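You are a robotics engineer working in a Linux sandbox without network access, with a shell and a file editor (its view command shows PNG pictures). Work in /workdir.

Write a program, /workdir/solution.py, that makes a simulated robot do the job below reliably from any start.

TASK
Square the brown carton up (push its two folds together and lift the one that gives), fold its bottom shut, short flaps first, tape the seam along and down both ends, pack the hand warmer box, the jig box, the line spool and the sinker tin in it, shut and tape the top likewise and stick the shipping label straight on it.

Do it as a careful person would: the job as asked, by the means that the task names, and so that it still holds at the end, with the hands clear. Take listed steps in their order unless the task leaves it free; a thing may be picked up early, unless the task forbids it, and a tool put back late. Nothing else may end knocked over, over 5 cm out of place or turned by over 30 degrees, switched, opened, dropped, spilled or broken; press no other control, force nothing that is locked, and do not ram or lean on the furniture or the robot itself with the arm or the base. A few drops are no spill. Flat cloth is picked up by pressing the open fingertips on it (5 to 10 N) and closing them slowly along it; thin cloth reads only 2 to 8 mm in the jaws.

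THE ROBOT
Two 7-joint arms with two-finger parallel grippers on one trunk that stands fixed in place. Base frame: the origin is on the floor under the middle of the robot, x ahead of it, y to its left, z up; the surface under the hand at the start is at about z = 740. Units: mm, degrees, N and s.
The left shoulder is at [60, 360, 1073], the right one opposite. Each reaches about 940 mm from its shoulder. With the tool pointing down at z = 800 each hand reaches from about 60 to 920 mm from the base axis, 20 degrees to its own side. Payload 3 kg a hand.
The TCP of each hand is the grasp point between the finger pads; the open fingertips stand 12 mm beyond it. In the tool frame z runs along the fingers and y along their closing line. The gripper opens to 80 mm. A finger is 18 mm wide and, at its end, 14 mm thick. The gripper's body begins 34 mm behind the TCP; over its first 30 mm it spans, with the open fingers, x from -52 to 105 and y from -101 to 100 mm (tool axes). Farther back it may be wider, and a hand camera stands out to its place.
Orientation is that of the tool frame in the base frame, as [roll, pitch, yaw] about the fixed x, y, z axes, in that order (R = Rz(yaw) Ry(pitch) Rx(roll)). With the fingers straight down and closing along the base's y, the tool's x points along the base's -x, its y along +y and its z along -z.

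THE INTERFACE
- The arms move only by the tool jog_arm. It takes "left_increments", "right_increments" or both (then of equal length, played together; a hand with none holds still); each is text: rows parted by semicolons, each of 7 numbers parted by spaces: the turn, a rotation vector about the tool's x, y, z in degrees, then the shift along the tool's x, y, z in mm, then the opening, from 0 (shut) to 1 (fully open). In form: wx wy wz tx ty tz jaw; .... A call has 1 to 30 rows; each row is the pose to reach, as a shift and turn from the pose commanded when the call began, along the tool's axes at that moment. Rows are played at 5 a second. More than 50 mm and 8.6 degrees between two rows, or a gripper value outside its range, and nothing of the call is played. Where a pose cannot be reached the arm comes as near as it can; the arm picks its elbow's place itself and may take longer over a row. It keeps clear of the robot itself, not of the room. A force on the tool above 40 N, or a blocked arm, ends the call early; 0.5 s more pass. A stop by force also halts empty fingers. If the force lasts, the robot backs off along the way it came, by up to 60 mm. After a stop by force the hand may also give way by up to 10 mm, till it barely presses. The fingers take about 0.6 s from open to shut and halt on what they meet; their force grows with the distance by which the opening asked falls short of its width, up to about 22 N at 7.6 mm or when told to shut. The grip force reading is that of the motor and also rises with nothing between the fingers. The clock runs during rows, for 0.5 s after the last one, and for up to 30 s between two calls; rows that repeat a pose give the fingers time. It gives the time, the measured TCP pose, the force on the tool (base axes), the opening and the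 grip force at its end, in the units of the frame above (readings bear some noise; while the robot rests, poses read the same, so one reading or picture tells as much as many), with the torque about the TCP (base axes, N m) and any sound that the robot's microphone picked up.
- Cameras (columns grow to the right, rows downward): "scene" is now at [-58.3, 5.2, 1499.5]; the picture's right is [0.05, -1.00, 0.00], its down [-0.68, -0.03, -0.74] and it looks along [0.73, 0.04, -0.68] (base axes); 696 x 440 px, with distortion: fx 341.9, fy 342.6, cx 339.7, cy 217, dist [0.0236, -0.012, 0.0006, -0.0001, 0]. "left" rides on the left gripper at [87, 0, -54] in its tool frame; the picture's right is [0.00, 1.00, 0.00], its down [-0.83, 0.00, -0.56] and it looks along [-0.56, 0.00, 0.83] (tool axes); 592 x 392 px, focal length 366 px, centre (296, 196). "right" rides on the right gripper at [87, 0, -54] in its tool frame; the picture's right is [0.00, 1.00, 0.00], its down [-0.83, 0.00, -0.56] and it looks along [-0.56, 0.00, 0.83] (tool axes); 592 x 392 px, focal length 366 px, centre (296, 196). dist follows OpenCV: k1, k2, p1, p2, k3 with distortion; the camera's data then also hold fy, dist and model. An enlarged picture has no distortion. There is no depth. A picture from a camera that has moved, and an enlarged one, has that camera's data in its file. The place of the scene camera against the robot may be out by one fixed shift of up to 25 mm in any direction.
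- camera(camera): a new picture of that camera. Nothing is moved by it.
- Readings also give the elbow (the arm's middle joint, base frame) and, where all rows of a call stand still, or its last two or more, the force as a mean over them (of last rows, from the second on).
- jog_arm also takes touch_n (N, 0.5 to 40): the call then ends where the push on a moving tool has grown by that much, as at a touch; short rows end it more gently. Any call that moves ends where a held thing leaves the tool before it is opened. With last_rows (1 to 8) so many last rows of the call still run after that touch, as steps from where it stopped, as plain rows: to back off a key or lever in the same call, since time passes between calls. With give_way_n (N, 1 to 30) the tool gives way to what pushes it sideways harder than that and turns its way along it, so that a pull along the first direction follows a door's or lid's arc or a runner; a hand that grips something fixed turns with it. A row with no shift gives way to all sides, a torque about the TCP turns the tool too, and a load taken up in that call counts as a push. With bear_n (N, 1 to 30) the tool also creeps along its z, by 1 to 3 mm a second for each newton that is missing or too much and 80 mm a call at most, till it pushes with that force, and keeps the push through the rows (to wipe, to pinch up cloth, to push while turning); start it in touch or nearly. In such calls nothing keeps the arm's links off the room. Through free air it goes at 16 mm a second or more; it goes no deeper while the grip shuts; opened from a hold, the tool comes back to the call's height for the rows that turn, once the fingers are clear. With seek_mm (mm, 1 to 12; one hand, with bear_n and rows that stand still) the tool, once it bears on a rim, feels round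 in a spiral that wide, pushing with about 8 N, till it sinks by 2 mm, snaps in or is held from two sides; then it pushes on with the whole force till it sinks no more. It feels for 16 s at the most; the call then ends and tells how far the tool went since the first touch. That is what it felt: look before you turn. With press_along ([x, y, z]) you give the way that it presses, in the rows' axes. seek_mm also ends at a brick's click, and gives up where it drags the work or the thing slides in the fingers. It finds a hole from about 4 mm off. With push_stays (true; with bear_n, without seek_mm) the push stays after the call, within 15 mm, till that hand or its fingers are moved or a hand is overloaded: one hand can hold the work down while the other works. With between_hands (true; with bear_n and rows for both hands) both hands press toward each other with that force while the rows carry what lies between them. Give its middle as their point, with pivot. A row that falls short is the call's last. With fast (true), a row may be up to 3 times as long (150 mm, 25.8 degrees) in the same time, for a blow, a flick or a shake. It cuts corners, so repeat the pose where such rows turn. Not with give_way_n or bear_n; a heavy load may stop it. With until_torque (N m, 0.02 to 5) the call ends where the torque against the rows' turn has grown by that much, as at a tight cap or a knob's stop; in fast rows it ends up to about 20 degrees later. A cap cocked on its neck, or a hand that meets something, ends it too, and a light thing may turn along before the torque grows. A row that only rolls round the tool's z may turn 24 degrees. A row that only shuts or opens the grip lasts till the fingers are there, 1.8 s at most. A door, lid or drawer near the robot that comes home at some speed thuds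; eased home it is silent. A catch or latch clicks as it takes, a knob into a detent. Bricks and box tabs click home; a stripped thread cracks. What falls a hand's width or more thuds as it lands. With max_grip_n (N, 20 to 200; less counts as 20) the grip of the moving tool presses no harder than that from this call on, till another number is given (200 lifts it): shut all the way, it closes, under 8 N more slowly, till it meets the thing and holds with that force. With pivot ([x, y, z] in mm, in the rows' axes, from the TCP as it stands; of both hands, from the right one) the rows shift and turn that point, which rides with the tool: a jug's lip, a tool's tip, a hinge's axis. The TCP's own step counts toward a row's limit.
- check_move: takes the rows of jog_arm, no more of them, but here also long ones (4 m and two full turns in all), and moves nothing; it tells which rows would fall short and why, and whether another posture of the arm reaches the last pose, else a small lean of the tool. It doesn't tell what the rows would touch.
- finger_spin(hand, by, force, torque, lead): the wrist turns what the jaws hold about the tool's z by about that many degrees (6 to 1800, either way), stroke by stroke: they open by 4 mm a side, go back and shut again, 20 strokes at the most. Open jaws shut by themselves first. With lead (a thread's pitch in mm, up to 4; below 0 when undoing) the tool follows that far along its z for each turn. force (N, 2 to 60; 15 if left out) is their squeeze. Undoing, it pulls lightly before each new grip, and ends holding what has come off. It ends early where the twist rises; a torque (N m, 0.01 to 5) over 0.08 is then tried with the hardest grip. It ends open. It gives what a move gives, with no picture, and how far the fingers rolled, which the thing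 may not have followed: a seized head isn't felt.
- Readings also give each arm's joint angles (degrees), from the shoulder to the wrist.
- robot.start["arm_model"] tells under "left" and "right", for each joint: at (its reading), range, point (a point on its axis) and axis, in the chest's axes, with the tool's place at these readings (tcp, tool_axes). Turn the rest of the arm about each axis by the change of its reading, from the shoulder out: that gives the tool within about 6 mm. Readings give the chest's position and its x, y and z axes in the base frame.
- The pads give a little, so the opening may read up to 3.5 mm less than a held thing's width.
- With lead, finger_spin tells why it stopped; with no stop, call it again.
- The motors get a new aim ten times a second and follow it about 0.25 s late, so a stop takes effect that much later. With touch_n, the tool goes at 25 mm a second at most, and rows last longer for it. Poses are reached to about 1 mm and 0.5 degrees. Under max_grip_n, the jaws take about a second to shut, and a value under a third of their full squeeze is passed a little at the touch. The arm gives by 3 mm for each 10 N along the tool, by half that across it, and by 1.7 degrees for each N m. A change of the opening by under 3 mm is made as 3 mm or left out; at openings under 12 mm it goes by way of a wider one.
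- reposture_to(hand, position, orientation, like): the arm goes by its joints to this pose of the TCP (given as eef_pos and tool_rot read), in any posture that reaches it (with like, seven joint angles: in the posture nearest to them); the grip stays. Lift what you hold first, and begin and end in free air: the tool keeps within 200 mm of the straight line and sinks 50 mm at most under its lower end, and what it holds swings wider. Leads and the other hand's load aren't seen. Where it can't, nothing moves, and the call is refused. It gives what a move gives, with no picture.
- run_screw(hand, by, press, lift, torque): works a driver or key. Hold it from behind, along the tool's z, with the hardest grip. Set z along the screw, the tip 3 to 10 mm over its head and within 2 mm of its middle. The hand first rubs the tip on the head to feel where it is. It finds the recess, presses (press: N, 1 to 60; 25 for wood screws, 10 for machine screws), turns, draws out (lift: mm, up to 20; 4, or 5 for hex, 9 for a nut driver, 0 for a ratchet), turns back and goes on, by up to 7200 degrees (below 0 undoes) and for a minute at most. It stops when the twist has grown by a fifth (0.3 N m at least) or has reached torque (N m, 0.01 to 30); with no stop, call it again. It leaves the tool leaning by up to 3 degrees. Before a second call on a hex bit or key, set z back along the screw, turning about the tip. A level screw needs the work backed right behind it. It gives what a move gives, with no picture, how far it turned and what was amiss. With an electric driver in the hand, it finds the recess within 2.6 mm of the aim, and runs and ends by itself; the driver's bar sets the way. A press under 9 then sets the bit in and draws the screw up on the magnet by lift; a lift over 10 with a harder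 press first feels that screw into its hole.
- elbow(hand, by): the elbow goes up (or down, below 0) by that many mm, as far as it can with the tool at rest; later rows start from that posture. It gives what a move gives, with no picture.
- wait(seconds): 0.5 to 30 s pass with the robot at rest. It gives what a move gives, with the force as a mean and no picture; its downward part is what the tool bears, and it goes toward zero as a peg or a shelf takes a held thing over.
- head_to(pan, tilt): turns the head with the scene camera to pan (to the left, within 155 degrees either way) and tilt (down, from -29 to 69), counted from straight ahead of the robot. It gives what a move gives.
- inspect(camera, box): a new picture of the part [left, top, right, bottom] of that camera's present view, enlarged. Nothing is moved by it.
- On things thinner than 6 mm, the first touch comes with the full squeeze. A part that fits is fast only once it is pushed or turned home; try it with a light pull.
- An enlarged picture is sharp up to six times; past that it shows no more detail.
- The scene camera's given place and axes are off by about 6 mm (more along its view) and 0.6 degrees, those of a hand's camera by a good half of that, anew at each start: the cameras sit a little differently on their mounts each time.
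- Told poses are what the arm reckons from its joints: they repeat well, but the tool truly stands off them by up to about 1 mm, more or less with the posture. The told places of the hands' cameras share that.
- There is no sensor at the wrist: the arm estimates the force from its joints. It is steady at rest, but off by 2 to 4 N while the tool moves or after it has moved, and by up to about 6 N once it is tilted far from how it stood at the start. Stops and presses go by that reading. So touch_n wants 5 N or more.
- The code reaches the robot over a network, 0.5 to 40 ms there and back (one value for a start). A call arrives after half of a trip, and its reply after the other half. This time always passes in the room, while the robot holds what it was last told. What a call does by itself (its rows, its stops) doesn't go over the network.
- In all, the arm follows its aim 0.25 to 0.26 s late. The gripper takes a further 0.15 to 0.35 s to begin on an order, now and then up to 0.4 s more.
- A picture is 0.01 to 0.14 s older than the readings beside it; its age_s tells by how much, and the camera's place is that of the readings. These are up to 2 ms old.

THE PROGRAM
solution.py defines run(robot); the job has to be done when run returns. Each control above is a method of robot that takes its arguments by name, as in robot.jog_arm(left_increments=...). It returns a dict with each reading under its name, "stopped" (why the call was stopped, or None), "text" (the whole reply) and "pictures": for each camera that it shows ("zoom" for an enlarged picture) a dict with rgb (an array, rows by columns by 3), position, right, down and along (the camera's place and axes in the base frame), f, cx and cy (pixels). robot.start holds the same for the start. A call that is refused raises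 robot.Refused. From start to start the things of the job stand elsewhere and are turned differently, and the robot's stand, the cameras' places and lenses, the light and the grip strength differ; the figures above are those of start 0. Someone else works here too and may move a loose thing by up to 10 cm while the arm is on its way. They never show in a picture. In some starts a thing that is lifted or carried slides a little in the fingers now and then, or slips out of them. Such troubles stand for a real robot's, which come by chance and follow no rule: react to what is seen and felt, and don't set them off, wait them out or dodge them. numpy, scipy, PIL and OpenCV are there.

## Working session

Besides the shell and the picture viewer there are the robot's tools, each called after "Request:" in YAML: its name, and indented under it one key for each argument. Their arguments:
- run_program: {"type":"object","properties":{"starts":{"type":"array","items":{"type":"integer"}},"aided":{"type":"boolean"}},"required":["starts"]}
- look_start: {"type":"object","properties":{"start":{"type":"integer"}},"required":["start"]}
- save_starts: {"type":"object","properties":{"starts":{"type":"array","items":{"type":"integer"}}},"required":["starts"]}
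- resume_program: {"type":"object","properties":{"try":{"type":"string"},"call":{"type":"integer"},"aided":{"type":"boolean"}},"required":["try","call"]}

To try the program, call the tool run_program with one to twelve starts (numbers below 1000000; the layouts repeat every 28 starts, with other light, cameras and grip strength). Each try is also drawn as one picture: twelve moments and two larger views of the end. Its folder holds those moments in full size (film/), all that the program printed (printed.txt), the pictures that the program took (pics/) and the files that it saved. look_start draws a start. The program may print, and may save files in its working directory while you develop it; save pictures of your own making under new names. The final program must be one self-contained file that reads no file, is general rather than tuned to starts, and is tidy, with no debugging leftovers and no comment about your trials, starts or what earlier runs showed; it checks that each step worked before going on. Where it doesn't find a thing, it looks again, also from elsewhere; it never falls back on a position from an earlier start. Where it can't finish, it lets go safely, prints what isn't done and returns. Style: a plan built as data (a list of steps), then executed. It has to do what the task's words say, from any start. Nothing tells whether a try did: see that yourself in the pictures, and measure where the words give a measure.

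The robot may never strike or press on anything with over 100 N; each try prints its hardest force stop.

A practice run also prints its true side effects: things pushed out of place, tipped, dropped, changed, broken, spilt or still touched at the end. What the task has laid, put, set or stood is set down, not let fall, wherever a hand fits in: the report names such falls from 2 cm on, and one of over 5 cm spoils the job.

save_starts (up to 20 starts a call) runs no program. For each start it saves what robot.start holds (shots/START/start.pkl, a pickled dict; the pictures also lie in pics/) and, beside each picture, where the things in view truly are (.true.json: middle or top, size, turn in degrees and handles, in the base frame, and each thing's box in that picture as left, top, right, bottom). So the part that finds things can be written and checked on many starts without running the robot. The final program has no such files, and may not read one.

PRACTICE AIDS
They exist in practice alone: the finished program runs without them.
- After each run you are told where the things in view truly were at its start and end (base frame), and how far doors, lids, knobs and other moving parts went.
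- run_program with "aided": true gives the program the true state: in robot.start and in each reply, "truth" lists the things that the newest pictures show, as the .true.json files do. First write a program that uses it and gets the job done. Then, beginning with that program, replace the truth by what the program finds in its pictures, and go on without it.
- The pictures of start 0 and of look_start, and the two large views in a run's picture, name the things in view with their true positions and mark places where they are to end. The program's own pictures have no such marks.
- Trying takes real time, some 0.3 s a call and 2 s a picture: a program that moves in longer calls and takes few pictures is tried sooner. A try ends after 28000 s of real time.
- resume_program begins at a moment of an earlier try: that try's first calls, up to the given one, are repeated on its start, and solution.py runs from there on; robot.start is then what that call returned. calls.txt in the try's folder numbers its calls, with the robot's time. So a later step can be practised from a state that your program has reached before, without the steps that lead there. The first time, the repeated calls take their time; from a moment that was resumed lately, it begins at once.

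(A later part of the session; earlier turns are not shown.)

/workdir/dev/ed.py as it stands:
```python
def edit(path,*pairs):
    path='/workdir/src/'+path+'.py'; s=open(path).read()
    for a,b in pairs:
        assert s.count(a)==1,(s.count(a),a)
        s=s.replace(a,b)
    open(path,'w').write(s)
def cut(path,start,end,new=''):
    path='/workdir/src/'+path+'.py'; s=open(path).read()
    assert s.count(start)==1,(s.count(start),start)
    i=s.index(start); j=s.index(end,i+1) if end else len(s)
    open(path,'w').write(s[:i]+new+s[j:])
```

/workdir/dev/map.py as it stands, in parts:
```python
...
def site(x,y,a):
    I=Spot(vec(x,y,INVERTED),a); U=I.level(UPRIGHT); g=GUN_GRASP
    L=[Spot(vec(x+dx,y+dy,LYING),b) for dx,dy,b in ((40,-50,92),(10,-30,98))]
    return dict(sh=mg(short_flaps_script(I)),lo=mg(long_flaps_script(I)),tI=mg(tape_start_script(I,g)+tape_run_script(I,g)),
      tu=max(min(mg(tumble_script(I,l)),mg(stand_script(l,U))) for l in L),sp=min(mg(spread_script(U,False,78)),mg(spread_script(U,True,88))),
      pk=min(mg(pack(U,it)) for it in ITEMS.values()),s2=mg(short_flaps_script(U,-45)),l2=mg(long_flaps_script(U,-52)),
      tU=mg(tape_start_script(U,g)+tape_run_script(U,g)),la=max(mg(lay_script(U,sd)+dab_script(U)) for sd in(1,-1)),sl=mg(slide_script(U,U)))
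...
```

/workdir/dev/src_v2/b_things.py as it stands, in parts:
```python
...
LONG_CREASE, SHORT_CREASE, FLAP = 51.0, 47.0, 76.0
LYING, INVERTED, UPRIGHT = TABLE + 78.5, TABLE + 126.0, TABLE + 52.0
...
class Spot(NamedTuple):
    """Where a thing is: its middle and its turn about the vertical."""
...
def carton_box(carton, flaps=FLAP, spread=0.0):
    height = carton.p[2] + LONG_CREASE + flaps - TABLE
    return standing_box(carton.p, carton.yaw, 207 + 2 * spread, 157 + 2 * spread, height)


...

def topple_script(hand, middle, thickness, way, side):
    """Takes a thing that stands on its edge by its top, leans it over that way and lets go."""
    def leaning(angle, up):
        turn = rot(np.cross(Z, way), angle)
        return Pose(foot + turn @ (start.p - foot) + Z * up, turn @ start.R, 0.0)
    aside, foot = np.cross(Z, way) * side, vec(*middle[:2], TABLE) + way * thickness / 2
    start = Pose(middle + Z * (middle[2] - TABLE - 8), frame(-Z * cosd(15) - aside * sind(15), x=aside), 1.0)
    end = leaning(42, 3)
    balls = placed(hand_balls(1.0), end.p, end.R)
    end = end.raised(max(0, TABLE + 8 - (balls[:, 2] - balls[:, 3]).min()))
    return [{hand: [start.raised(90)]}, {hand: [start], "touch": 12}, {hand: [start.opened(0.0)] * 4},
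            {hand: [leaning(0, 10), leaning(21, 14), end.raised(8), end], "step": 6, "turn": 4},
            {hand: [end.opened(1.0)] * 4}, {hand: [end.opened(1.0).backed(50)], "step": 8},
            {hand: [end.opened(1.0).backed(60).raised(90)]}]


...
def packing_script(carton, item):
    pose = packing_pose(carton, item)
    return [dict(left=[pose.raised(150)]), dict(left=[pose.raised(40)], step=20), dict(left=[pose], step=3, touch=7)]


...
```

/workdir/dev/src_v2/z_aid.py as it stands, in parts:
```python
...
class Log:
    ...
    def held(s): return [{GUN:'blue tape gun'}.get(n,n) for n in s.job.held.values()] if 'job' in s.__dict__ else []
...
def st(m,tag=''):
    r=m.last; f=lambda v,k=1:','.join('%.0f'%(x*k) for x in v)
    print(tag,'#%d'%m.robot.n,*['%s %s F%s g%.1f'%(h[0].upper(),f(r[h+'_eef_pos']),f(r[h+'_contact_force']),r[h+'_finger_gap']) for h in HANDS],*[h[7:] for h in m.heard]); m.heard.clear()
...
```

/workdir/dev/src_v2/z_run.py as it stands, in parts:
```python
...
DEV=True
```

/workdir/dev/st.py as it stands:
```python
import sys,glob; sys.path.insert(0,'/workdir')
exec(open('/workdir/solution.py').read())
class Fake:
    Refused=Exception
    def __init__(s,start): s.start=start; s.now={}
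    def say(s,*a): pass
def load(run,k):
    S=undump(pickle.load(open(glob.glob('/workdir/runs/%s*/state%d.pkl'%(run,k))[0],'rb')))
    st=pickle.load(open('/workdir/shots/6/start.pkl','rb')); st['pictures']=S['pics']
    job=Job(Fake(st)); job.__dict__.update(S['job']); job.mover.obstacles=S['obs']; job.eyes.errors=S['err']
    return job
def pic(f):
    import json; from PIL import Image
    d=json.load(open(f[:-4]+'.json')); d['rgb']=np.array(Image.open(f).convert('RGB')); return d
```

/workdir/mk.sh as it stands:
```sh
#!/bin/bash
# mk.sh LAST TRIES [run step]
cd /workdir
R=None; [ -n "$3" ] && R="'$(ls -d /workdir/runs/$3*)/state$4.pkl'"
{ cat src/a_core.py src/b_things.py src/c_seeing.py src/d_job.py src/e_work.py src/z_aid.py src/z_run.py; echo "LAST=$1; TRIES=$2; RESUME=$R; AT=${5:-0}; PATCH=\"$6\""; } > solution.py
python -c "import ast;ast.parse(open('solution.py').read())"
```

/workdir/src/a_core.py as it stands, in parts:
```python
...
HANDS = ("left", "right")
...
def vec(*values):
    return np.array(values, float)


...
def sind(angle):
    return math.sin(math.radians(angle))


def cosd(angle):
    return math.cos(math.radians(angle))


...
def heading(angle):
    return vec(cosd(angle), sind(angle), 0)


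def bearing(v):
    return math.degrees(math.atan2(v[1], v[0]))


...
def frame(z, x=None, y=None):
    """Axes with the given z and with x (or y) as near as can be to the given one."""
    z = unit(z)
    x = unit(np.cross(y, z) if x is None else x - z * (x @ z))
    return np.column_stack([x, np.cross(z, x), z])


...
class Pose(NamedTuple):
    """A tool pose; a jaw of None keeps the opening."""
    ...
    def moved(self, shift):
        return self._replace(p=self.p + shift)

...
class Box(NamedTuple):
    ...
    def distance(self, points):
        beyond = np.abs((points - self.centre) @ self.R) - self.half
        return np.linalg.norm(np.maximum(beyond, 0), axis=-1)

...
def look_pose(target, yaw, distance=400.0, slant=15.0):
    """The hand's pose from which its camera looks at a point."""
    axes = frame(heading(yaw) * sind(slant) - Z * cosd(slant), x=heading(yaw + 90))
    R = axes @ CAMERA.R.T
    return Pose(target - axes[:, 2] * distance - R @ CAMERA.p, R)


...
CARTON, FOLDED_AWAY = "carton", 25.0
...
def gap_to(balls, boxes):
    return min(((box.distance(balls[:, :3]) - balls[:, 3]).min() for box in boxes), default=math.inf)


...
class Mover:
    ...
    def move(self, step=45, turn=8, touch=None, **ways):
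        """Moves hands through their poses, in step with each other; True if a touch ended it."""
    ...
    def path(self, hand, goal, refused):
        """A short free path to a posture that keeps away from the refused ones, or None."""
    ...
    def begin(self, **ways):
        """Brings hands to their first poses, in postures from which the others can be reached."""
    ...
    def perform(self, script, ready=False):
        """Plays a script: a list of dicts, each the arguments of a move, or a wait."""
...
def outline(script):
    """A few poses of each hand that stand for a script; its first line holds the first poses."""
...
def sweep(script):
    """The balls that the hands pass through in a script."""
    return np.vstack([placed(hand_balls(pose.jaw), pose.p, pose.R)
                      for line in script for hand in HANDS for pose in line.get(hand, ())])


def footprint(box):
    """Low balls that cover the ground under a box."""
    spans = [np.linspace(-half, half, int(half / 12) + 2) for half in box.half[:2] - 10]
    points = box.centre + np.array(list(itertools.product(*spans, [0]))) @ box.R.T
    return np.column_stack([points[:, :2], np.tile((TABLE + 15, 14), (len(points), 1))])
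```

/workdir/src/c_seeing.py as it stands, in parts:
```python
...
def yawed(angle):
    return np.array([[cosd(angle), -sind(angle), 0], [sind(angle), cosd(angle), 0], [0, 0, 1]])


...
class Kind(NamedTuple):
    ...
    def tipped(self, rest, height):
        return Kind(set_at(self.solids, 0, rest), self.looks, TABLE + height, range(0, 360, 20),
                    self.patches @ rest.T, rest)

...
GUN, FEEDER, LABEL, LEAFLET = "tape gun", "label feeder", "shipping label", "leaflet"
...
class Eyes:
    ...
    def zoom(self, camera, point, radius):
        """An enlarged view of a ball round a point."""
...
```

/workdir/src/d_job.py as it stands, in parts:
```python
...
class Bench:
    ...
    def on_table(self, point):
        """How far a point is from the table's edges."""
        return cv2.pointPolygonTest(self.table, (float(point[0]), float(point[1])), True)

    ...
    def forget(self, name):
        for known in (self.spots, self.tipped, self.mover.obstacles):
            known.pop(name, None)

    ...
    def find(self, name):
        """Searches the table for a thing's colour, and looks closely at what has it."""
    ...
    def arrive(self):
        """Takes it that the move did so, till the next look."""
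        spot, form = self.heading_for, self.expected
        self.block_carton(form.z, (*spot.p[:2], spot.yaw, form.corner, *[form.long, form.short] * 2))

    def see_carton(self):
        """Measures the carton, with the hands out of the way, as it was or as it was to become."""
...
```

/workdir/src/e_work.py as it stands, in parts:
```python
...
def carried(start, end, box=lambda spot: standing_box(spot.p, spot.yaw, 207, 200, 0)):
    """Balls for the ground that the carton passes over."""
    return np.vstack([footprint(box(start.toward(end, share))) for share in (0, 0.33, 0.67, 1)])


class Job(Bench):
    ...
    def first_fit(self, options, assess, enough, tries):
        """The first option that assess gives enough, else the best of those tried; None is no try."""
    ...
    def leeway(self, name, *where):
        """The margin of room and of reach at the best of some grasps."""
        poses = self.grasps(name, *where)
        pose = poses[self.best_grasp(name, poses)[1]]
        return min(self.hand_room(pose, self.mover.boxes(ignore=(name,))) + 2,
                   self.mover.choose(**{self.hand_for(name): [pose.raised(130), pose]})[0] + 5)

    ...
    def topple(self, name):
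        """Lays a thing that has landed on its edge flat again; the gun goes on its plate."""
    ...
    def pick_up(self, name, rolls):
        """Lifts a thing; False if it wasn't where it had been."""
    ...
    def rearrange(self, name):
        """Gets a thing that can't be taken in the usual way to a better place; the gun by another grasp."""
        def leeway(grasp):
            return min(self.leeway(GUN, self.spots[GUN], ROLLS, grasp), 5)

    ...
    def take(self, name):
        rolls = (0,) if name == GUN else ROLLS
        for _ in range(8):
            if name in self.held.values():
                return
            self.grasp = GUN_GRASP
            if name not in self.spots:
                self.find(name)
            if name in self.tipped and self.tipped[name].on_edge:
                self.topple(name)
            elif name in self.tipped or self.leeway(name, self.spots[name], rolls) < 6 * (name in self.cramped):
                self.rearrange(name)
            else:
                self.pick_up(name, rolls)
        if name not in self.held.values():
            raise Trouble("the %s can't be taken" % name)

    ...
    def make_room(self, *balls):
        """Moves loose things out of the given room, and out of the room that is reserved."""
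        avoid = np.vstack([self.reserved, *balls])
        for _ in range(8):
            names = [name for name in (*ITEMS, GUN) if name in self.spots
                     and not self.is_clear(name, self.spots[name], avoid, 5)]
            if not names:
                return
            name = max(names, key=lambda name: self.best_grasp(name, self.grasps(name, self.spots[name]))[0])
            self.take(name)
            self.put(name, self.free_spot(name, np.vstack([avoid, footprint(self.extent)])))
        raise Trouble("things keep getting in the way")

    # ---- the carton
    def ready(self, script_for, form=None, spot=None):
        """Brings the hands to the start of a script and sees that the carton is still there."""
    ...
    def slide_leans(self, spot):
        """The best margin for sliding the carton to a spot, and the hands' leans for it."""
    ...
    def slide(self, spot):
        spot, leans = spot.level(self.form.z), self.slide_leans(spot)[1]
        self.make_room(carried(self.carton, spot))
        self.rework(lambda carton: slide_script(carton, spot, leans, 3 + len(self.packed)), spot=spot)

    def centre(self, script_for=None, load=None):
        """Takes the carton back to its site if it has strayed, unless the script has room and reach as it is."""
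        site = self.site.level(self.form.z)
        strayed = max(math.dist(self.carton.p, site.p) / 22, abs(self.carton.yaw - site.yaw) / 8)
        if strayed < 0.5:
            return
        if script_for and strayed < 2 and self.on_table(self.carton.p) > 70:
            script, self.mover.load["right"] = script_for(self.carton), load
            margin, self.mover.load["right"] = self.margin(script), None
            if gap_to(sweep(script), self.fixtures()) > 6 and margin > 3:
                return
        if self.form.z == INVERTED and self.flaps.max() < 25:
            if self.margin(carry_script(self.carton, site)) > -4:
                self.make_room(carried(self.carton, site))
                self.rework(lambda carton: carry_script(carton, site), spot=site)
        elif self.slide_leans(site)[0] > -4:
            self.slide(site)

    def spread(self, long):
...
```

```bash
cd /workdir && sed -n 60,76p src/e_work.py && python - <<'E'
import sys; sys.path.insert(0,'dev')
from ed import edit
edit('b_things',('''def topple_script(''','''def shove_script(start, end, hand):
    """Takes the open carton along with both fingers, by the inside of the wall that faces the way."""
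    def at(carton, back, up):
        out = heading(carton.yaw + turn)
        R = frame(out * sind(25) - Z * cosd(25), x=out)
        tip = carton.at(up=SHORT_CREASE + up) + out * ((66 if turn % 180 else 91) - back)
        return Pose(tip - R[:, 2] * 12, R, 0.8)
    turn = 90 * round((bearing(end.p - start.p) - start.yaw) / 90)
    return [{hand: [at(start, 25, 110)]}, {hand: [at(start, 25, -20)], "step": 20, "touch": 12},
            {hand: [at(start, 0, -20), at(end, 0, -20)], "step": 7},
            {hand: [at(end, 25, -20), at(end, 25, 110)], "step": 15}]


def topple_script('''))
edit('e_work',('''            if name in self.tipped and self.tipped[name].on_edge:
                self.topple(name)
            elif name in self.tipped or self.leeway(name, self.spots[name], rolls) < 6 * (name in self.cramped):
                self.rearrange(name)
            else:
                self.pick_up(name, rolls)
''','''            if name not in self.tipped and self.leeway(name, self.spots[name], rolls) >= 6 * (name in self.cramped):
                self.pick_up(name, rolls)
            elif self.shove_off(name):
                self.cramped.discard(name)
            elif name in self.tipped and self.tipped[name].on_edge:
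                self.topple(name)
            else:
                self.rearrange(name)
'''),
('''        for _ in range(8):
            if name in self.held.values():''','''        for _ in range(10):
            if name in self.held.values():'''),
('''    def centre(self, script_for=None, load=None):''','''    def stands_open(self):
        return self.form.z == UPRIGHT and self.flaps.max() < -20

    def shove(self, ends):
        """Takes the open carton to the first of some spots that it has a free way to; False if there is none."""
        def assess(option):
            if not self.held[option[1]]:
                script = shove_script(self.carton, *option)
                return min(self.margin(script), gap_to(sweep(script), boxes))

        def is_open_to(end):
            return (self.on_table(end.p) > 80 and gap_to(carried(self.carton, end, carton_box), boxes) > gap
                    and gap_to(footprint(carton_box(end, spread=50)), self.mover.obstacles[LEAFLET]) > 0)

        boxes = self.mover.boxes(ignore=(CARTON,))
        gap = min(gap_to(footprint(carton_box(self.carton)), boxes) - 1, 10)
        margin, option = self.first_fit(itertools.product(filter(is_open_to, ends), HANDS), assess, 3, 12)
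        if DEV: print('shove',round(max(margin,-99)),option and (self.carton.p[:2].round(),option[0].p[:2].round(),option[1]))
        if margin < -3:
            return False
        self.mover.perform(self.ready(lambda carton: shove_script(carton, *option), spot=option[0]), True)
        self.arrive()
        self.see_carton()
        return True

    def shove_off(self, name):
        """Takes the open carton away from a thing that lies by its flaps; False if it isn't moved."""
        def gap(spot):
            return min(carton_box(spot).distance(self.spots[name].p), 150)

        if not self.stands_open() or gap(self.carton) > 115:
            return False
        ends = [self.carton._replace(p=self.carton.p + heading(self.carton.yaw + turn) * length)
                for length in (50, 90, 130, 170) for turn in range(0, 360, 90)]
        return self.shove(sorted((end for end in ends if gap(end) > gap(self.carton) + 20), key=gap, reverse=True))

    def centre(self, script_for=None, load=None):'''),
('''        elif self.slide_leans(site)[0] > -4:
            self.slide(site)
''','''        elif self.stands_open():
            for way in (site.along, site.across, site.along):
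                shift = (site.p - self.carton.p) @ way
                if abs(shift) > 20:
                    self.shove([site._replace(p=self.carton.p + way * shift)])
        elif self.slide_leans(site)[0] > -4:
            self.slide(site)
'''),
('''        self.take(name)
        script = self.ready(lambda carton: packing_script(carton, item))
''','''        self.take(name)
        self.centre(lambda carton: packing_script(carton, item))
        script = self.ready(lambda carton: packing_script(carton, item))
'''))
E
./mk.sh 99 8; python - <<'E'
exec(open('/workdir/dev/st.py').read())
for run in ('091_start95','091_start96','091_start101','089_start70'):
    j=load(run,13); c=j.carton
    print(run,c.p.round(),round(c.yaw),j.flaps.round(),round(j.on_table(c.p)))
    for turn in (0,90,180,270):
        for L in (60,130):
            e=c._replace(p=c.p+heading(c.yaw+turn)*L)
            print('  ',turn,L,'tab',round(j.on_table(e.p)),[round(max(-99,j.margin(shove_script(c,e,h)))) for h in HANDS],'back',[round(max(-99,j.margin(shove_script(e,c,h)))) for h in HANDS],'flaps',round(gap_to(sweep(shove_script(c,e,'left')[:2]),j.mover.obstacles[CARTON][1:])),end=';')
        print()
E
```

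```text
    def first_fit(self, options, assess, enough, tries):
        """The first option that assess gives enough, else the best of those tried; None is no try."""
        obstacles = self.mover.obstacles
        self.mover.obstacles = {name: obstacles.get(name, []) for name in FIXTURES}
        best = (-8, None)
        for option in options:
            worth = assess(option)
            if worth is not None:
                best, tries = max(best, (worth, option), key=lambda pair: pair[0]), tries - 1
                if worth >= enough or not tries:
                    break
        self.mover.obstacles = obstacles
        return best

    def standing_place(self, lying):
        """Margin and place, at the site or to the right of it, where the lying carton can be stood."""
        def assess(spot):
091_start95 [635. -55. 792.] 114 [-49. -46. -52. -47.] 130
   0 60 tab 105 [30, 38] back [26, 46] flaps 1;   0 130 tab 76 [30, 35] back [25, 46] flaps 1;
   90 60 tab 75 [30, 43] back [46, 33] flaps 20;   90 130 tab 11 [30, 42] back [46, 32] flaps 20;
   180 60 tab 155 [15, 47] back [3, 41] flaps 1;   180 130 tab 183 [-99, 46] back [-99, 40] flaps 1;
   270 60 tab 184 [35, 33] back [13, 13] flaps 20;   270 130 tab 248 [17, 16] back [-99, -99] flaps 20;
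091_start96 [630. -61. 792.] 115 [-50. -47. -53. -45.] 126
   0 60 tab 101 [29, 38] back [26, 46] flaps 2;   0 130 tab 71 [29, 35] back [27, 45] flaps 2;
   90 60 tab 72 [31, 45] back [46, 32] flaps 20;   90 130 tab 8 [31, 44] back [46, 31] flaps 20;
   180 60 tab 151 [15, 47] back [3, 41] flaps 2;   180 130 tab 181 [-99, 47] back [-99, 41] flaps 2;
   270 60 tab 180 [35, 33] back [14, 17] flaps 20;   270 130 tab 244 [18, 19] back [-99, -99] flaps 20;
091_start101 [592. -54. 792.] 113 [-48. -46. -53. -47.] 136
   0 60 tab 113 [45, 38] back [27, 46] flaps 1;   0 130 tab 85 [43, 35] back [27, 45] flaps 1;
   90 60 tab 81 [46, 45] back [46, 34] flaps 20;   90 130 tab 16 [46, 40] back [46, 32] flaps 20;
   180 60 tab 159 [26, 45] back [20, 40] flaps 1;   180 130 tab 186 [3, 45] back [-99, 39] flaps 1;
   270 60 tab 191 [46, 34] back [30, 32] flaps 20;   270 130 tab 256 [33, 30] back [8, -99] flaps 20;
089_start70 [593. -55. 792.] 113 [-46. -46. -51. -45.] 185
   0 60 tab 161 [45, 38] back [27, 47] flaps 0;   0 130 tab 134 [43, 35] back [27, 45] flaps 0;
   90 60 tab 129 [46, 45] back [46, 34] flaps 20;   90 130 tab 64 [46, 40] back [46, 32] flaps 20;
   180 60 tab 208 [25, 45] back [20, 40] flaps 0;   180 130 tab 234 [2, 45] back [-99, 39] flaps 0;
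   270 60 tab 240 [46, 34] back [29, 32] flaps 20;   270 130 tab 304 [33, 30] back [8, -99] flaps 20;
```

Request:
run_program:
  starts: [123]

```text
start 123: the program ran to its end; ended at 1192 s after 715 calls; force stops 0; side effects: hand warmer box was let fall 2 cm into its place; jig box was let fall 2 cm into its place; line spool was let fall 2 cm into its place; sinker tin was let fall 3 cm into its place; picture: runs/097_start123/film.png
truly, at the start (base frame, mm): brown carton middle [700.0, -275.0, 742.0], turned -90.0 degrees; hand warmer box middle [611.0, 72.0, 757.0], turned 1.0 degrees; brown carton inside top [655.0, -275.0, 818.0], turned -90.0 degrees; jig box middle [726.0, -76.0, 753.0], turned 175.0 degrees; line spool middle [584.0, -88.0, 752.0], turned 121.0 degrees; sinker tin middle [700.0, 13.0, 754.0], turned -162.0 degrees; shipping label middle [831.0, 5.0, 815.0], turned -95.0 degrees; brown carton left bottom flap middle [615.0, -250.0, 748.0], turned to 0.0 degrees (shut 90.0, open 0.0); brown carton front bottom flap middle [611.0, -275.0, 742.0], turned to 0.0 degrees (shut 90.0, open 0.0); brown carton back bottom flap middle [611.0, -425.0, 751.0], turned to 0.0 degrees (shut 90.0, open 0.0); brown carton left wall middle [700.0, -250.0, 748.0], turned to 2.0 degrees (shut 90.0, open 0.0); brown carton back wall middle [700.0, -425.0, 751.0], turned to 178.0 degrees (shut 90.0, open 0.0)
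truly, at the end (base frame, mm): brown carton middle [705.0, -152.0, 792.0], turned -71.0 degrees; shipping label middle [661.0, -165.0, 845.0], turned -160.0 degrees
truly, parts that move: brown carton left bottom flap turns from 90 (shut) to 0 (open) degrees: 0 at the start, 0 to 142.7 on the way, 89.7 at the end; brown carton front bottom flap turns from 90 (shut) to 0 (open) degrees: 0 at the start, 0 to 90.3 on the way, 90 at the end; brown carton back bottom flap turns from 90 (shut) to 0 (open) degrees: 0 at the start, -3 to 90.3 on the way, 90 at the end; brown carton left wall turns from 90 (shut) to 0 (open) degrees: 2 at the start, 2 to 135.1 on the way, 89.3 at the end; brown carton back wall turns from 90 (shut) to 0 (open) degrees: 178 at the start, 45 to 178 on the way, 90.7 at the end; brown carton left top flap turns from 90 (shut) to 0 (open) degrees: 0 at the start, -80.6 to 138.7 on the way, 89.9 at the end; brown carton front top flap turns from 90 (shut) to 0 (open) degrees: 0 at the start, -84.4 to 90.3 on the way, 90.2 at the end; brown carton back top flap turns from 90 (shut) to 0 (open) degrees: 0 at the start, -86.3 to 90.3 on the way, 90 at the end
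0@0; 1@32 [630. -60.] 120; 2@32; 3@147; 4@168; 5@188; drift 0 1.8 -2.2 -0.2 0.0 -0.8 -0.4 -0.2 -8.0 -0.5 cccoff 0/48 -1/47 6@201 snap; 7@280; 8@307; 9@328; 10@346; 11@362; 12@394; 13@423; 14@452; 15@483; 16@500; tape the top: stopped (right hand): the held thing left the tool; the commanded pose is now the measured one
   at #533
rests 25138/0.94/0.00 15091/0.73/0.15 9724/0.65/0.24 20607/0.81/0.08 drift 2 1.8 -1.3 -0.2 -0.0 -0.8 -0.5 -0.1 -6.9 -0.1 cccoff -1/47 -0/48 17@515 snap; label [10.6 -3.5  0.2  5.8] 0.71 0.0 stuck (array([0.7, 3.2]), np.float64(1.0)) 18@625; 19@714;
```

```bash
cd /workdir && ./mk.sh 99 8 097_start123 14 549 "job.forget('sinker tin')" && tail -1 solution.py
```

```text
LAST=99; TRIES=8; RESUME='/workdir/runs/097_start123/state14.pkl'; AT=549; PATCH="job.forget('sinker tin')"
```

Request:
resume_program:
  try: "096_start123"
  call: 549

```text
start 123: the program ran to its end; ended at 1217 s after 234 calls; force stops 0; side effects: hand warmer box was let fall 2 cm into its place; jig box was let fall 2 cm into its place; picture: runs/098_start123/film.png
truly, at the start (base frame, mm): brown carton middle [700.0, -275.0, 742.0], turned -90.0 degrees; hand warmer box middle [611.0, 72.0, 757.0], turned 1.0 degrees; brown carton inside top [655.0, -275.0, 818.0], turned -90.0 degrees; jig box middle [726.0, -76.0, 753.0], turned 175.0 degrees; line spool middle [584.0, -88.0, 752.0], turned 121.0 degrees; sinker tin middle [700.0, 13.0, 754.0], turned -162.0 degrees; shipping label middle [831.0, 5.0, 815.0], turned -95.0 degrees; brown carton left bottom flap middle [615.0, -250.0, 748.0], turned to 0.0 degrees (shut 90.0, open 0.0); brown carton front bottom flap middle [611.0, -275.0, 742.0], turned to 0.0 degrees (shut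 90.0, open 0.0); brown carton back bottom flap middle [611.0, -425.0, 751.0], turned to 0.0 degrees (shut 90.0, open 0.0); brown carton left wall middle [700.0, -250.0, 748.0], turned to 2.0 degrees (shut 90.0, open 0.0); brown carton back wall middle [700.0, -425.0, 751.0], turned to 178.0 degrees (shut 90.0, open 0.0)
truly, at the end (base frame, mm): brown carton middle [767.0, -161.0, 792.0], turned -65.0 degrees; hand warmer box middle [693.0, -140.0, 764.0], turned -136.0 degrees; jig box middle [715.0, -257.0, 760.0], turned -136.0 degrees; sinker tin middle [727.0, 168.0, 764.0], turned 14.0 degrees; shipping label middle [831.0, 5.0, 815.0], turned -95.0 degrees; brown carton back top flap middle [602.0, -241.0, 867.0], turned to -51.0 degrees (shut 90.0, open 0.0)
truly, parts that move: brown carton left bottom flap turns from 90 (shut) to 0 (open) degrees: 0 at the start, 0 to 140.8 on the way, 89.8 at the end; brown carton front bottom flap turns from 90 (shut) to 0 (open) degrees: 0 at the start, 0 to 90.3 on the way, 90.1 at the end; brown carton back bottom flap turns from 90 (shut) to 0 (open) degrees: 0 at the start, -2.9 to 90.3 on the way, 90 at the end; brown carton left wall turns from 90 (shut) to 0 (open) degrees: 2 at the start, 2 to 135.1 on the way, 88.9 at the end; brown carton back wall turns from 90 (shut) to 0 (open) degrees: 178 at the start, 45 to 178 on the way, 91.1 at the end; brown carton left top flap turns from 90 (shut) to 0 (open) degrees: 0 at the start, -80.2 to 0 on the way, -46.3 at the end; brown carton front top flap turns from 90 (shut) to 0 (open) degrees: 0 at the start, -85.5 to 1.5 on the way, -50 at the end; brown carton back top flap turns from 90 (shut) to 0 (open) degrees: 0 at the start, -87.1 to 1.7 on the way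, -51 at the end
rests 1550/0.30/0.01 1692/0.33/0.00 shove 47 (array([635., -58.]), array([ 707., -211.]), 'right')
topple [  29.    1. -341.  -17.]
rests 3423/0.76/0.08 4612/0.95/0.00 topple [  29.    8. -674.  -11.]
rests 3383/0.76/0.09 4629/0.96/0.00 topple [  29.    9. -687.  -13.]
rests 3452/0.76/0.08 4622/0.95/0.00 topple [  30.   18. -784.  -15.]
rests 3410/0.77/0.09 4618/0.96/0.00 topple [  27.   16. -577.  -14.]
rests 3250/0.76/0.10 4567/0.96/0.00 topple [  26.   11. -643.    6.]
rests 3395/0.77/0.09 4610/0.96/0.00 topple [  27.   18. -584.   -0.]
rests 3237/0.76/0.11 4588/0.96/0.00 topple [  26.   15. -717.   12.]
rests 3325/0.76/0.10 4634/0.97/0.00 topple [  26.   28. -411.   16.]
pack the sinker tin: the sinker tin can't be taken
   at #753
pack the sinker tin: the poses are out of reach
   at #759
pack the sinker tin: the poses are out of reach
   at #763
pack the sinker tin: the poses are out of reach
   at #767
pack the sinker tin: the poses are out of reach
   at #771
pack the sinker tin: the poses are out of reach
   at #775
pack the sinker tin: the poses are out of reach
   at #779
pack the sinker tin: the poses are out of reach
   at #783
```

```bash
cd /workdir && grep -n "" runs/098_start123/log.txt | sed -n 18,75p | cut -d: -f2- | cut -c1-130; tail -12 runs/098_start123/log.txt | cut -c1-130; sed -n 45,49p src/b_things.py
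```

```text
564 t0 ins {'camera': 'scene', 'box': [165, 125, 406, 311]} |  | 2.38 times; it has an f, cx and cy of its own
565 t884 rep l q22,-13,-15,116,4,71,-23 d2 | L 568,292,1193 F-1,-0,2 g40 R 466,-463,1198 F-1,-0,-1 g40 | 
566 t886 rep l q21,9,-3,99,4,70,27 d3 | L 643,158,1124 F-2,0,1 g40 R 466,-463,1198 F0,0,-1 g40 | 
567 t888 rep l q20,32,9,82,5,68,76 d1 | L 671,18,1013 F-0,0,2 g40 R 466,-463,1198 F-3,1,-2 g40 | 
568 t0 cam {'camera': 'left'} |  | taken
569 t890 rep l q8,31,21,86,-8,72,30 d1 | L 670,76,1005 F-1,-1,0 g40 R 466,-463,1198 F-2,-0,-2 g40 | 
570 t892 rep l q-6,30,34,89,-21,75,-17 d2 | L 672,133,1013 F-1,0,0 g40 R 466,-463,1198 F-0,0,-0 g40 | 
571 t0 cam {'camera': 'left'} |  | taken
572 t894 jog r4 q1,-28,-20,128,11,78,-89 | L 672,133,1013 F-1,0,1 g40 R 466,-463,1198 F-0,0,-0 g64 | 
573 t895 rep r q1,1,6,114,-17,71,-75 d8 | L 671,133,1013 F-1,1,1 g40 R 601,-341,1094 F-1,-1,-0 g64 | 
574 t897 rep r q1,29,32,100,-45,65,-62 d0 | L 671,133,1013 F-2,1,0 g40 R 661,-113,960 F-2,1,-1 g64 | 
575 t0 ins {'camera': 'scene', 'box': [213, 130, 442, 306]} |  | 2.51 times; it has an f, cx and cy of its own
576 t0 ins {'camera': 'left', 'box': [0, 0, 592, 392]} |  | 1.00 times; it has an f, cx and cy of its own
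577 t0 ins {'camera': 'right', 'box': [0, 0, 592, 392]} |  | 1.00 times; it has an f, cx and cy of its own
578 t903 jog r7 q5,41,26,100,-53,56,-53 | L 671,133,1013 F-2,1,-0 g40 R 661,-113,832 F-2,-1,5 g64 | 
579 t909 jog r29 q-8,43,22,96,-55,49,-68 | L 671,133,1013 F-1,1,1 g40 R 744,-288,831 F-3,2,4 g64 | 
580 t912 jog r11 q-10,30,26,98,-46,58,-76 | L 671,133,1013 F-2,0,1 g40 R 733,-267,960 F-2,2,-1 g64 | 
581 t914 rep l q0,-1,10,111,-3,75,-49 d0 | L 592,281,1125 F-0,-0,-1 g40 R 733,-266,959 F-2,0,-1 g64 | 
582 t916 rep l q5,-31,-13,132,13,74,-80 d0 | L 466,382,1199 F1,0,0 g40 R 733,-267,960 F-3,0,-1 g64 | 
583 t918 rep r q-4,1,4,113,-17,68,-82 d2 | L 467,382,1199 F0,0,1 g40 R 615,-416,1100 F-2,2,-0 g64 | 
584 t919 rep r q1,-28,-19,128,11,77,-89 d0 | L 467,382,1199 F1,-1,0 g40 R 465,-463,1199 F-0,-0,-1 g64 | 
585 t0 ins {'camera': 'scene', 'box': [241, 122, 463, 293]} |  | 2.59 times; it has an f, cx and cy of its own
586 t0 ins {'camera': 'left', 'box': [141, 100, 465, 349]} |  | 1.57 times; it has an f, cx and cy of its own
587 t0 ins {'camera': 'right', 'box': [49, 19, 447, 325]} |  | 1.28 times; it has an f, cx and cy of its own
# fit 166266 0.90 0.000
#   C 700 -194 115 89 -48 -47 -51 -46  
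588 t922 jog l4 q5,-31,-14,132,13,74,-80 | L 467,382,1199 F1,-1,-0 g80 R 466,-463,1199 F-1,-0,-2 g64 | 
589 t924 rep l q25,4,-19,117,17,52,-38 d6 | L 645,261,1069 F-1,0,2 g80 R 466,-463,1199 F-1,1,-3 g64 | 
590 t926 rep l q46,39,-24,101,20,29,4 d1 | L 712,84,871 F-0,0,0 g80 R 466,-463,1198 F0,1,0 g64 | 
591 t930 jog l2 q42,49,-20,98,24,22,2 | L 711,84,781 F-2,-0,1 g80 R 466,-463,1198 F0,1,0 g64 | 
592 t932 jog l4 q42,49,-20,98,24,22,2 | L 711,84,781 F-1,-1,2 g28 R 466,-463,1198 F0,1,0 g64 | 
593 t936 jog l16 q-1,48,20,99,60,28,-45 | L 715,116,792 F2,-1,0 g28 R 466,-463,1198 F-0,2,-1 g64 | 
594 t938 jog l4 q-1,48,20,99,60,28,-45 | L 715,115,792 F1,-2,2 g80 R 466,-463,1198 F-0,2,-1 g64 | 
595 t940 jog l7 q-4,41,20,104,60,32,-45 | L 707,148,828 F1,-1,0 g80 R 466,-463,1198 F0,2,-2 g64 | 
596 t941 jog l3 q-5,29,19,108,56,38,-36 | L 706,156,925 F2,-0,1 g80 R 466,-463,1198 F-1,1,-2 g64 | 
597 t943 rep l q-4,-1,6,120,36,56,-59 d2 | L 624,269,1094 F1,-0,2 g80 R 466,-463,1198 F-1,-0,-2 g64 | 
598 t944 rep l q-3,-31,-7,132,16,75,-83 d1 | L 466,383,1198 F2,-1,1 g80 R 466,-462,1198 F-1,1,-2 g64 | 
599 t0 ins {'camera': 'scene', 'box': [175, 71, 550, 359]} |  | 1.54 times; it has an f, cx and cy of its own
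600 t0 ins {'camera': 'scene', 'box': [162, 120, 397, 302]} |  | 2.43 times; it has an f, cx and cy of its own
601 t946 rep l q13,-7,-14,112,19,75,-34 d3 | L 584,314,1179 F1,-0,1 g80 R 466,-463,1198 F-0,-0,-2 g64 | 
602 t948 rep l q27,16,-19,93,22,75,15 d3 | L 676,196,1114 F-0,1,1 g80 R 466,-463,1198 F-2,-0,-3 g64 | 
603 t950 rep l q41,39,-25,73,25,75,64 d3 | L 706,37,1013 F-1,0,1 g80 R 466,-463,1198 F-2,2,-0 g64 | 
604 t0 cam {'camera': 'left'} |  | taken
605 t952 rep l q18,37,5,77,1,76,22 d0 | L 700,102,982 F0,0,0 g80 R 466,-463,1198 F-1,-1,-2 g64 | 
606 t954 rep l q-4,35,31,81,-22,78,-20 d2 | L 706,151,1013 F-1,-1,0 g80 R 466,-463,1198 F-1,-1,-1 g64 | 
607 t0 cam {'camera': 'left'} |  | taken
608 t956 rep l q6,33,0,89,-0,38,-2 d0 | L 818,282,988 F-0,-0,1 g80 R 466,-463,1198 F-0,2,-1 g64 | 
609 t958 rep l q40,42,-21,94,15,32,13 d1 | L 742,90,872 F-1,-1,2 g80 R 466,-464,1198 F-2,-1,0 g64 | 
610 t962 jog l2 q38,52,-18,91,17,25,12 | L 742,91,781 F-1,-0,2 g80 R 466,-463,1198 F-2,-1,0 g64 | 
611 t964 jog l4 q38,52,-18,91,17,25,12 | L 742,90,782 F-0,0,2 g28 R 466,-463,1198 F-2,-1,0 g64 | 
612 t967 jog l16 q-8,53,28,96,51,22,-36 | L 743,121,792 F2,0,1 g28 R 466,-463,1198 F-0,-1,-2 g64 | 
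613 t969 jog l4 q-8,53,28,96,51,22,-36 | L 743,121,791 F2,-1,4 g80 R 466,-463,1198 F0,-1,-2 g64 | 
614 t971 jog l7 q-12,46,29,102,52,24,-37 | L 731,154,827 F3,-0,1 g80 R 466,-463,1198 F0,-1,-2 g64 | 
615 t972 jog l3 q-13,33,28,106,50,31,-28 | L 729,161,924 F2,-2,1 g80 R 466,-463,1198 F-0,1,-2 g64 | 
616 t974 rep l q-8,1,10,119,33,53,-56 d1 | L 638,272,1086 F1,-1,0 g80 R 466,-463,1198 F-0,-0,-1 g64 | 
617 t976 rep l q-3,-31,-7,132,16,75,-83 d1 | L 466,383,1198 F2,-1,2 g80 R 466,-463,1198 F-2,1,-0 g64 | 
618 t0 ins {'camera': 'scene', 'box': [175, 71, 550, 359]} |  | 1.54 times; it has an f, cx and cy of its own
619 t0 ins {'camera': 'scene', 'box': [159, 120, 395, 302]} |  | 2.43 times; it has an f, cx and cy of its own
778 t0 ins {'camera': 'right', 'box': [3, 0, 428, 326]} |  | 1.20 times; it has an f, cx and cy of its own
# fit 165862 0.90 0.000
#   C 700 -195 115 89 -48 -47 -51 -46  
779 t0 ins {'camera': 'scene', 'box': [175, 71, 550, 359]} |  | 1.54 times; it has an f, cx and cy of its own
# TROUBLE the poses are out of reach
780 t0 ins {'camera': 'scene', 'box': [261, 117, 478, 284]} |  | 2.65 times; it has an f, cx and cy of its own
781 t0 ins {'camera': 'left', 'box': [152, 126, 455, 359]} |  | 1.68 times; it has an f, cx and cy of its own
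782 t0 ins {'camera': 'right', 'box': [3, 0, 428, 326]} |  | 1.20 times; it has an f, cx and cy of its own
# fit 165837 0.90 0.000
#   C 699 -195 115 89 -48 -47 -51 -46  
783 t0 ins {'camera': 'scene', 'box': [175, 71, 550, 359]} |  | 1.54 times; it has an f, cx and cy of its own
# TROUBLE the poses are out of reach
ITEMS = {"hand warmer box": Item(80, 52, 34, False, "orange", 0),
         "jig box": Item(85, 50, 26, False, "green", 1),
         "line spool": Item(54, 54, 24, True, "yellow", 0),
         "sinker tin": Item(49, 49, 28, True, "red", 1)}
GRIP_DEPTH = 12.0
```

```bash
cd /workdir && grep -l "topple" runs/*/printed.txt | while read f; do echo -n "$(dirname $f | cut -d/ -f2):$(grep -o topple $f | wc -l) "; done; echo; cat > /tmp/p1.py <<'E'
job.forget('sinker tin'); job.carton=job.heading_for=Spot(vec(700,-194,UPRIGHT),115); job.see_carton(); job.find('sinker tin')
name='sinker tin'; spot=job.spots[name]; R=yawed(spot.yaw)@job.tipped[name].rest; print(spot,R[:,2].round(2))
scripts=[topple_script('left',spot.p,28,way,side) for way in (-R[:,2],R[:,2]) for side in (1,-1)]
sc=scripts[0]; job.mover.begin(**outline(sc))
job.mover.begin(right=[look_pose(spot.p,0,420,55)]) if 0 else None
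for line in sc[1:]:
    job.mover.move(**line); job.eyes.zoom('scene',spot.p,90)
LAST=0
E
./mk.sh 0 8 097_start123 14 587 "exec(open('/tmp/p1.py').read(),globals(),locals())"
```

```text
088_start60:1 091_start98:1 098_start123:9 
```

Request:
resume_program:
  try: "098_start123"
  call: 587

```text
start 123: the program ran to its end; ended at 950 s after 27 calls; force stops 0; side effects: hand warmer box was let fall 2 cm into its place; jig box was let fall 2 cm into its place; picture: runs/099_start123/film.png
truly, at the start (base frame, mm): brown carton middle [700.0, -275.0, 742.0], turned -90.0 degrees; hand warmer box middle [611.0, 72.0, 757.0], turned 1.0 degrees; brown carton inside top [655.0, -275.0, 818.0], turned -90.0 degrees; jig box middle [726.0, -76.0, 753.0], turned 175.0 degrees; line spool middle [584.0, -88.0, 752.0], turned 121.0 degrees; sinker tin middle [700.0, 13.0, 754.0], turned -162.0 degrees; shipping label middle [831.0, 5.0, 815.0], turned -95.0 degrees; brown carton left bottom flap middle [615.0, -250.0, 748.0], turned to 0.0 degrees (shut 90.0, open 0.0); brown carton front bottom flap middle [611.0, -275.0, 742.0], turned to 0.0 degrees (shut 90.0, open 0.0); brown carton back bottom flap middle [611.0, -425.0, 751.0], turned to 0.0 degrees (shut 90.0, open 0.0); brown carton left wall middle [700.0, -250.0, 748.0], turned to 2.0 degrees (shut 90.0, open 0.0); brown carton back wall middle [700.0, -425.0, 751.0], turned to 178.0 degrees (shut 90.0, open 0.0)
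truly, at the end (base frame, mm): brown carton middle [767.0, -161.0, 792.0], turned -65.0 degrees; hand warmer box middle [693.0, -140.0, 764.0], turned -136.0 degrees; jig box middle [715.0, -257.0, 760.0], turned -136.0 degrees; line spool middle [655.0, -206.0, 758.0], turned 175.0 degrees; sinker tin middle [712.0, 95.0, 764.0], turned 171.0 degrees; shipping label middle [831.0, 5.0, 815.0], turned -95.0 degrees; brown carton left top flap middle [643.0, -78.0, 866.0], turned to -46.3 degrees (shut 90.0, open 0.0); label feeder middle [856.0, 2.0, 777.0], turned -95.0 degrees; brown carton left wall middle [655.0, -103.0, 792.0], turned to 88.9 degrees (shut 90.0, open 0.0); brown carton front top flap middle [793.0, -149.0, 868.0], turned to -50.0 degrees (shut 90.0, open 0.0); brown carton left bottom flap middle [671.0, -137.0, 745.0], turned to 89.8 degrees (shut 90.0, open 0.0); brown carton front bottom flap middle [732.0, -177.0, 742.0], turned to 90.1 degrees (shut 90.0, open 0.0); brown carton back wall middle [629.0, -228.0, 792.0], turned to 91.1 degrees (shut 90.0, open 0.0); brown carton back top flap middle [602.0, -241.0, 867.0], turned to -51.0 degrees (shut 90.0, open 0.0); brown carton right bottom flap middle [724.0, -253.0, 745.0], turned to 89.8 degrees (shut 90.0, open 0.0)
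truly, parts that move: brown carton left bottom flap turns from 90 (shut) to 0 (open) degrees: 0 at the start, 0 to 89.8 on the way, 89.8 at the end; brown carton front bottom flap turns from 90 (shut) to 0 (open) degrees: 0 at the start, 0 to 90.1 on the way, 90.1 at the end; brown carton back bottom flap turns from 90 (shut) to 0 (open) degrees: 0 at the start, 0 to 0 on the way, 0 at the end; brown carton left wall turns from 90 (shut) to 0 (open) degrees: 2 at the start, 2 to 88.9 on the way, 88.9 at the end; brown carton back wall turns from 90 (shut) to 0 (open) degrees: 178 at the start, 91.1 to 178 on the way, 91.1 at the end; brown carton left top flap turns from 90 (shut) to 0 (open) degrees: -46.4 at the start, -46.4 to -46.3 on the way, -46.3 at the end; brown carton front top flap turns from 90 (shut) to 0 (open) degrees: -50 at the start, -54.9 to -50 on the way, -50 at the end; brown carton back top flap turns from 90 (shut) to 0 (open) degrees: -51 at the start, -52.5 to -51 on the way, -51 at the end
rests 3528/0.77/0.07 4598/0.93/0.00 Spot(p=array([711.37244165,  84.55784341, 764.5       ]), yaw=np.float64(-6.560265150215599)) [-0.11 -0.99  0.  ]
```

```bash
cd /workdir && python - <<'E'
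import glob
from PIL import Image,ImageDraw
fs=sorted(glob.glob('runs/099_start123/pics/*zoom.png'),key=lambda f:int(f.split('/')[-1].split('_')[0]))[-6:]
W=Image.new('RGB',(1500,2*340))
for n,f in enumerate(fs):
    i=Image.open(f).convert('RGB'); i.thumbnail((500,340)); ImageDraw.Draw(i).text((2,2),f[-12:],fill='yellow'); W.paste(i,(500*(n%3),340*(n//3)))
W.save('pics/m.png')
E
cat runs/091_start98/printed.txt | grep -B2 -A1 topple | cut -c1-300
```

```text
0@0; 1@32 [590. -60.] 118; 2@32; 3@154; 4@175; 5@195; drift 1 1.4 0.9 0.0 0.1 -0.7 -0.5 -0.2 -7.5 -0.1 ccctape the bottom: stopped in row 5 (right hand): the held thing left the tool; the commanded pose is now the measured one
   at #267
rests 5131/0.53/0.25 20881/0.76/0.00 9239/0.58/0.20 13871/0.66/0.11 off -1/47 -3/47 off -2/48 -3/47 6@208 snap; 7@300; 8@326; 9@347; 10@363; 11@377; 12@417; 13@447; 14@476; 15@507; 16@525; topple [38. 30.]
rests 24650/0.95/0.00 13801/0.71/0.15 14337/0.52/0.04 19229/0.78/0.07 drift 0 0.6 0.3 0.2 -0.0 -0.9 -0.2 -0.1 -6.5 -0.3 ccctape the top: stopped (right hand): the held thing left the tool; the commanded pose is now the measured one
```

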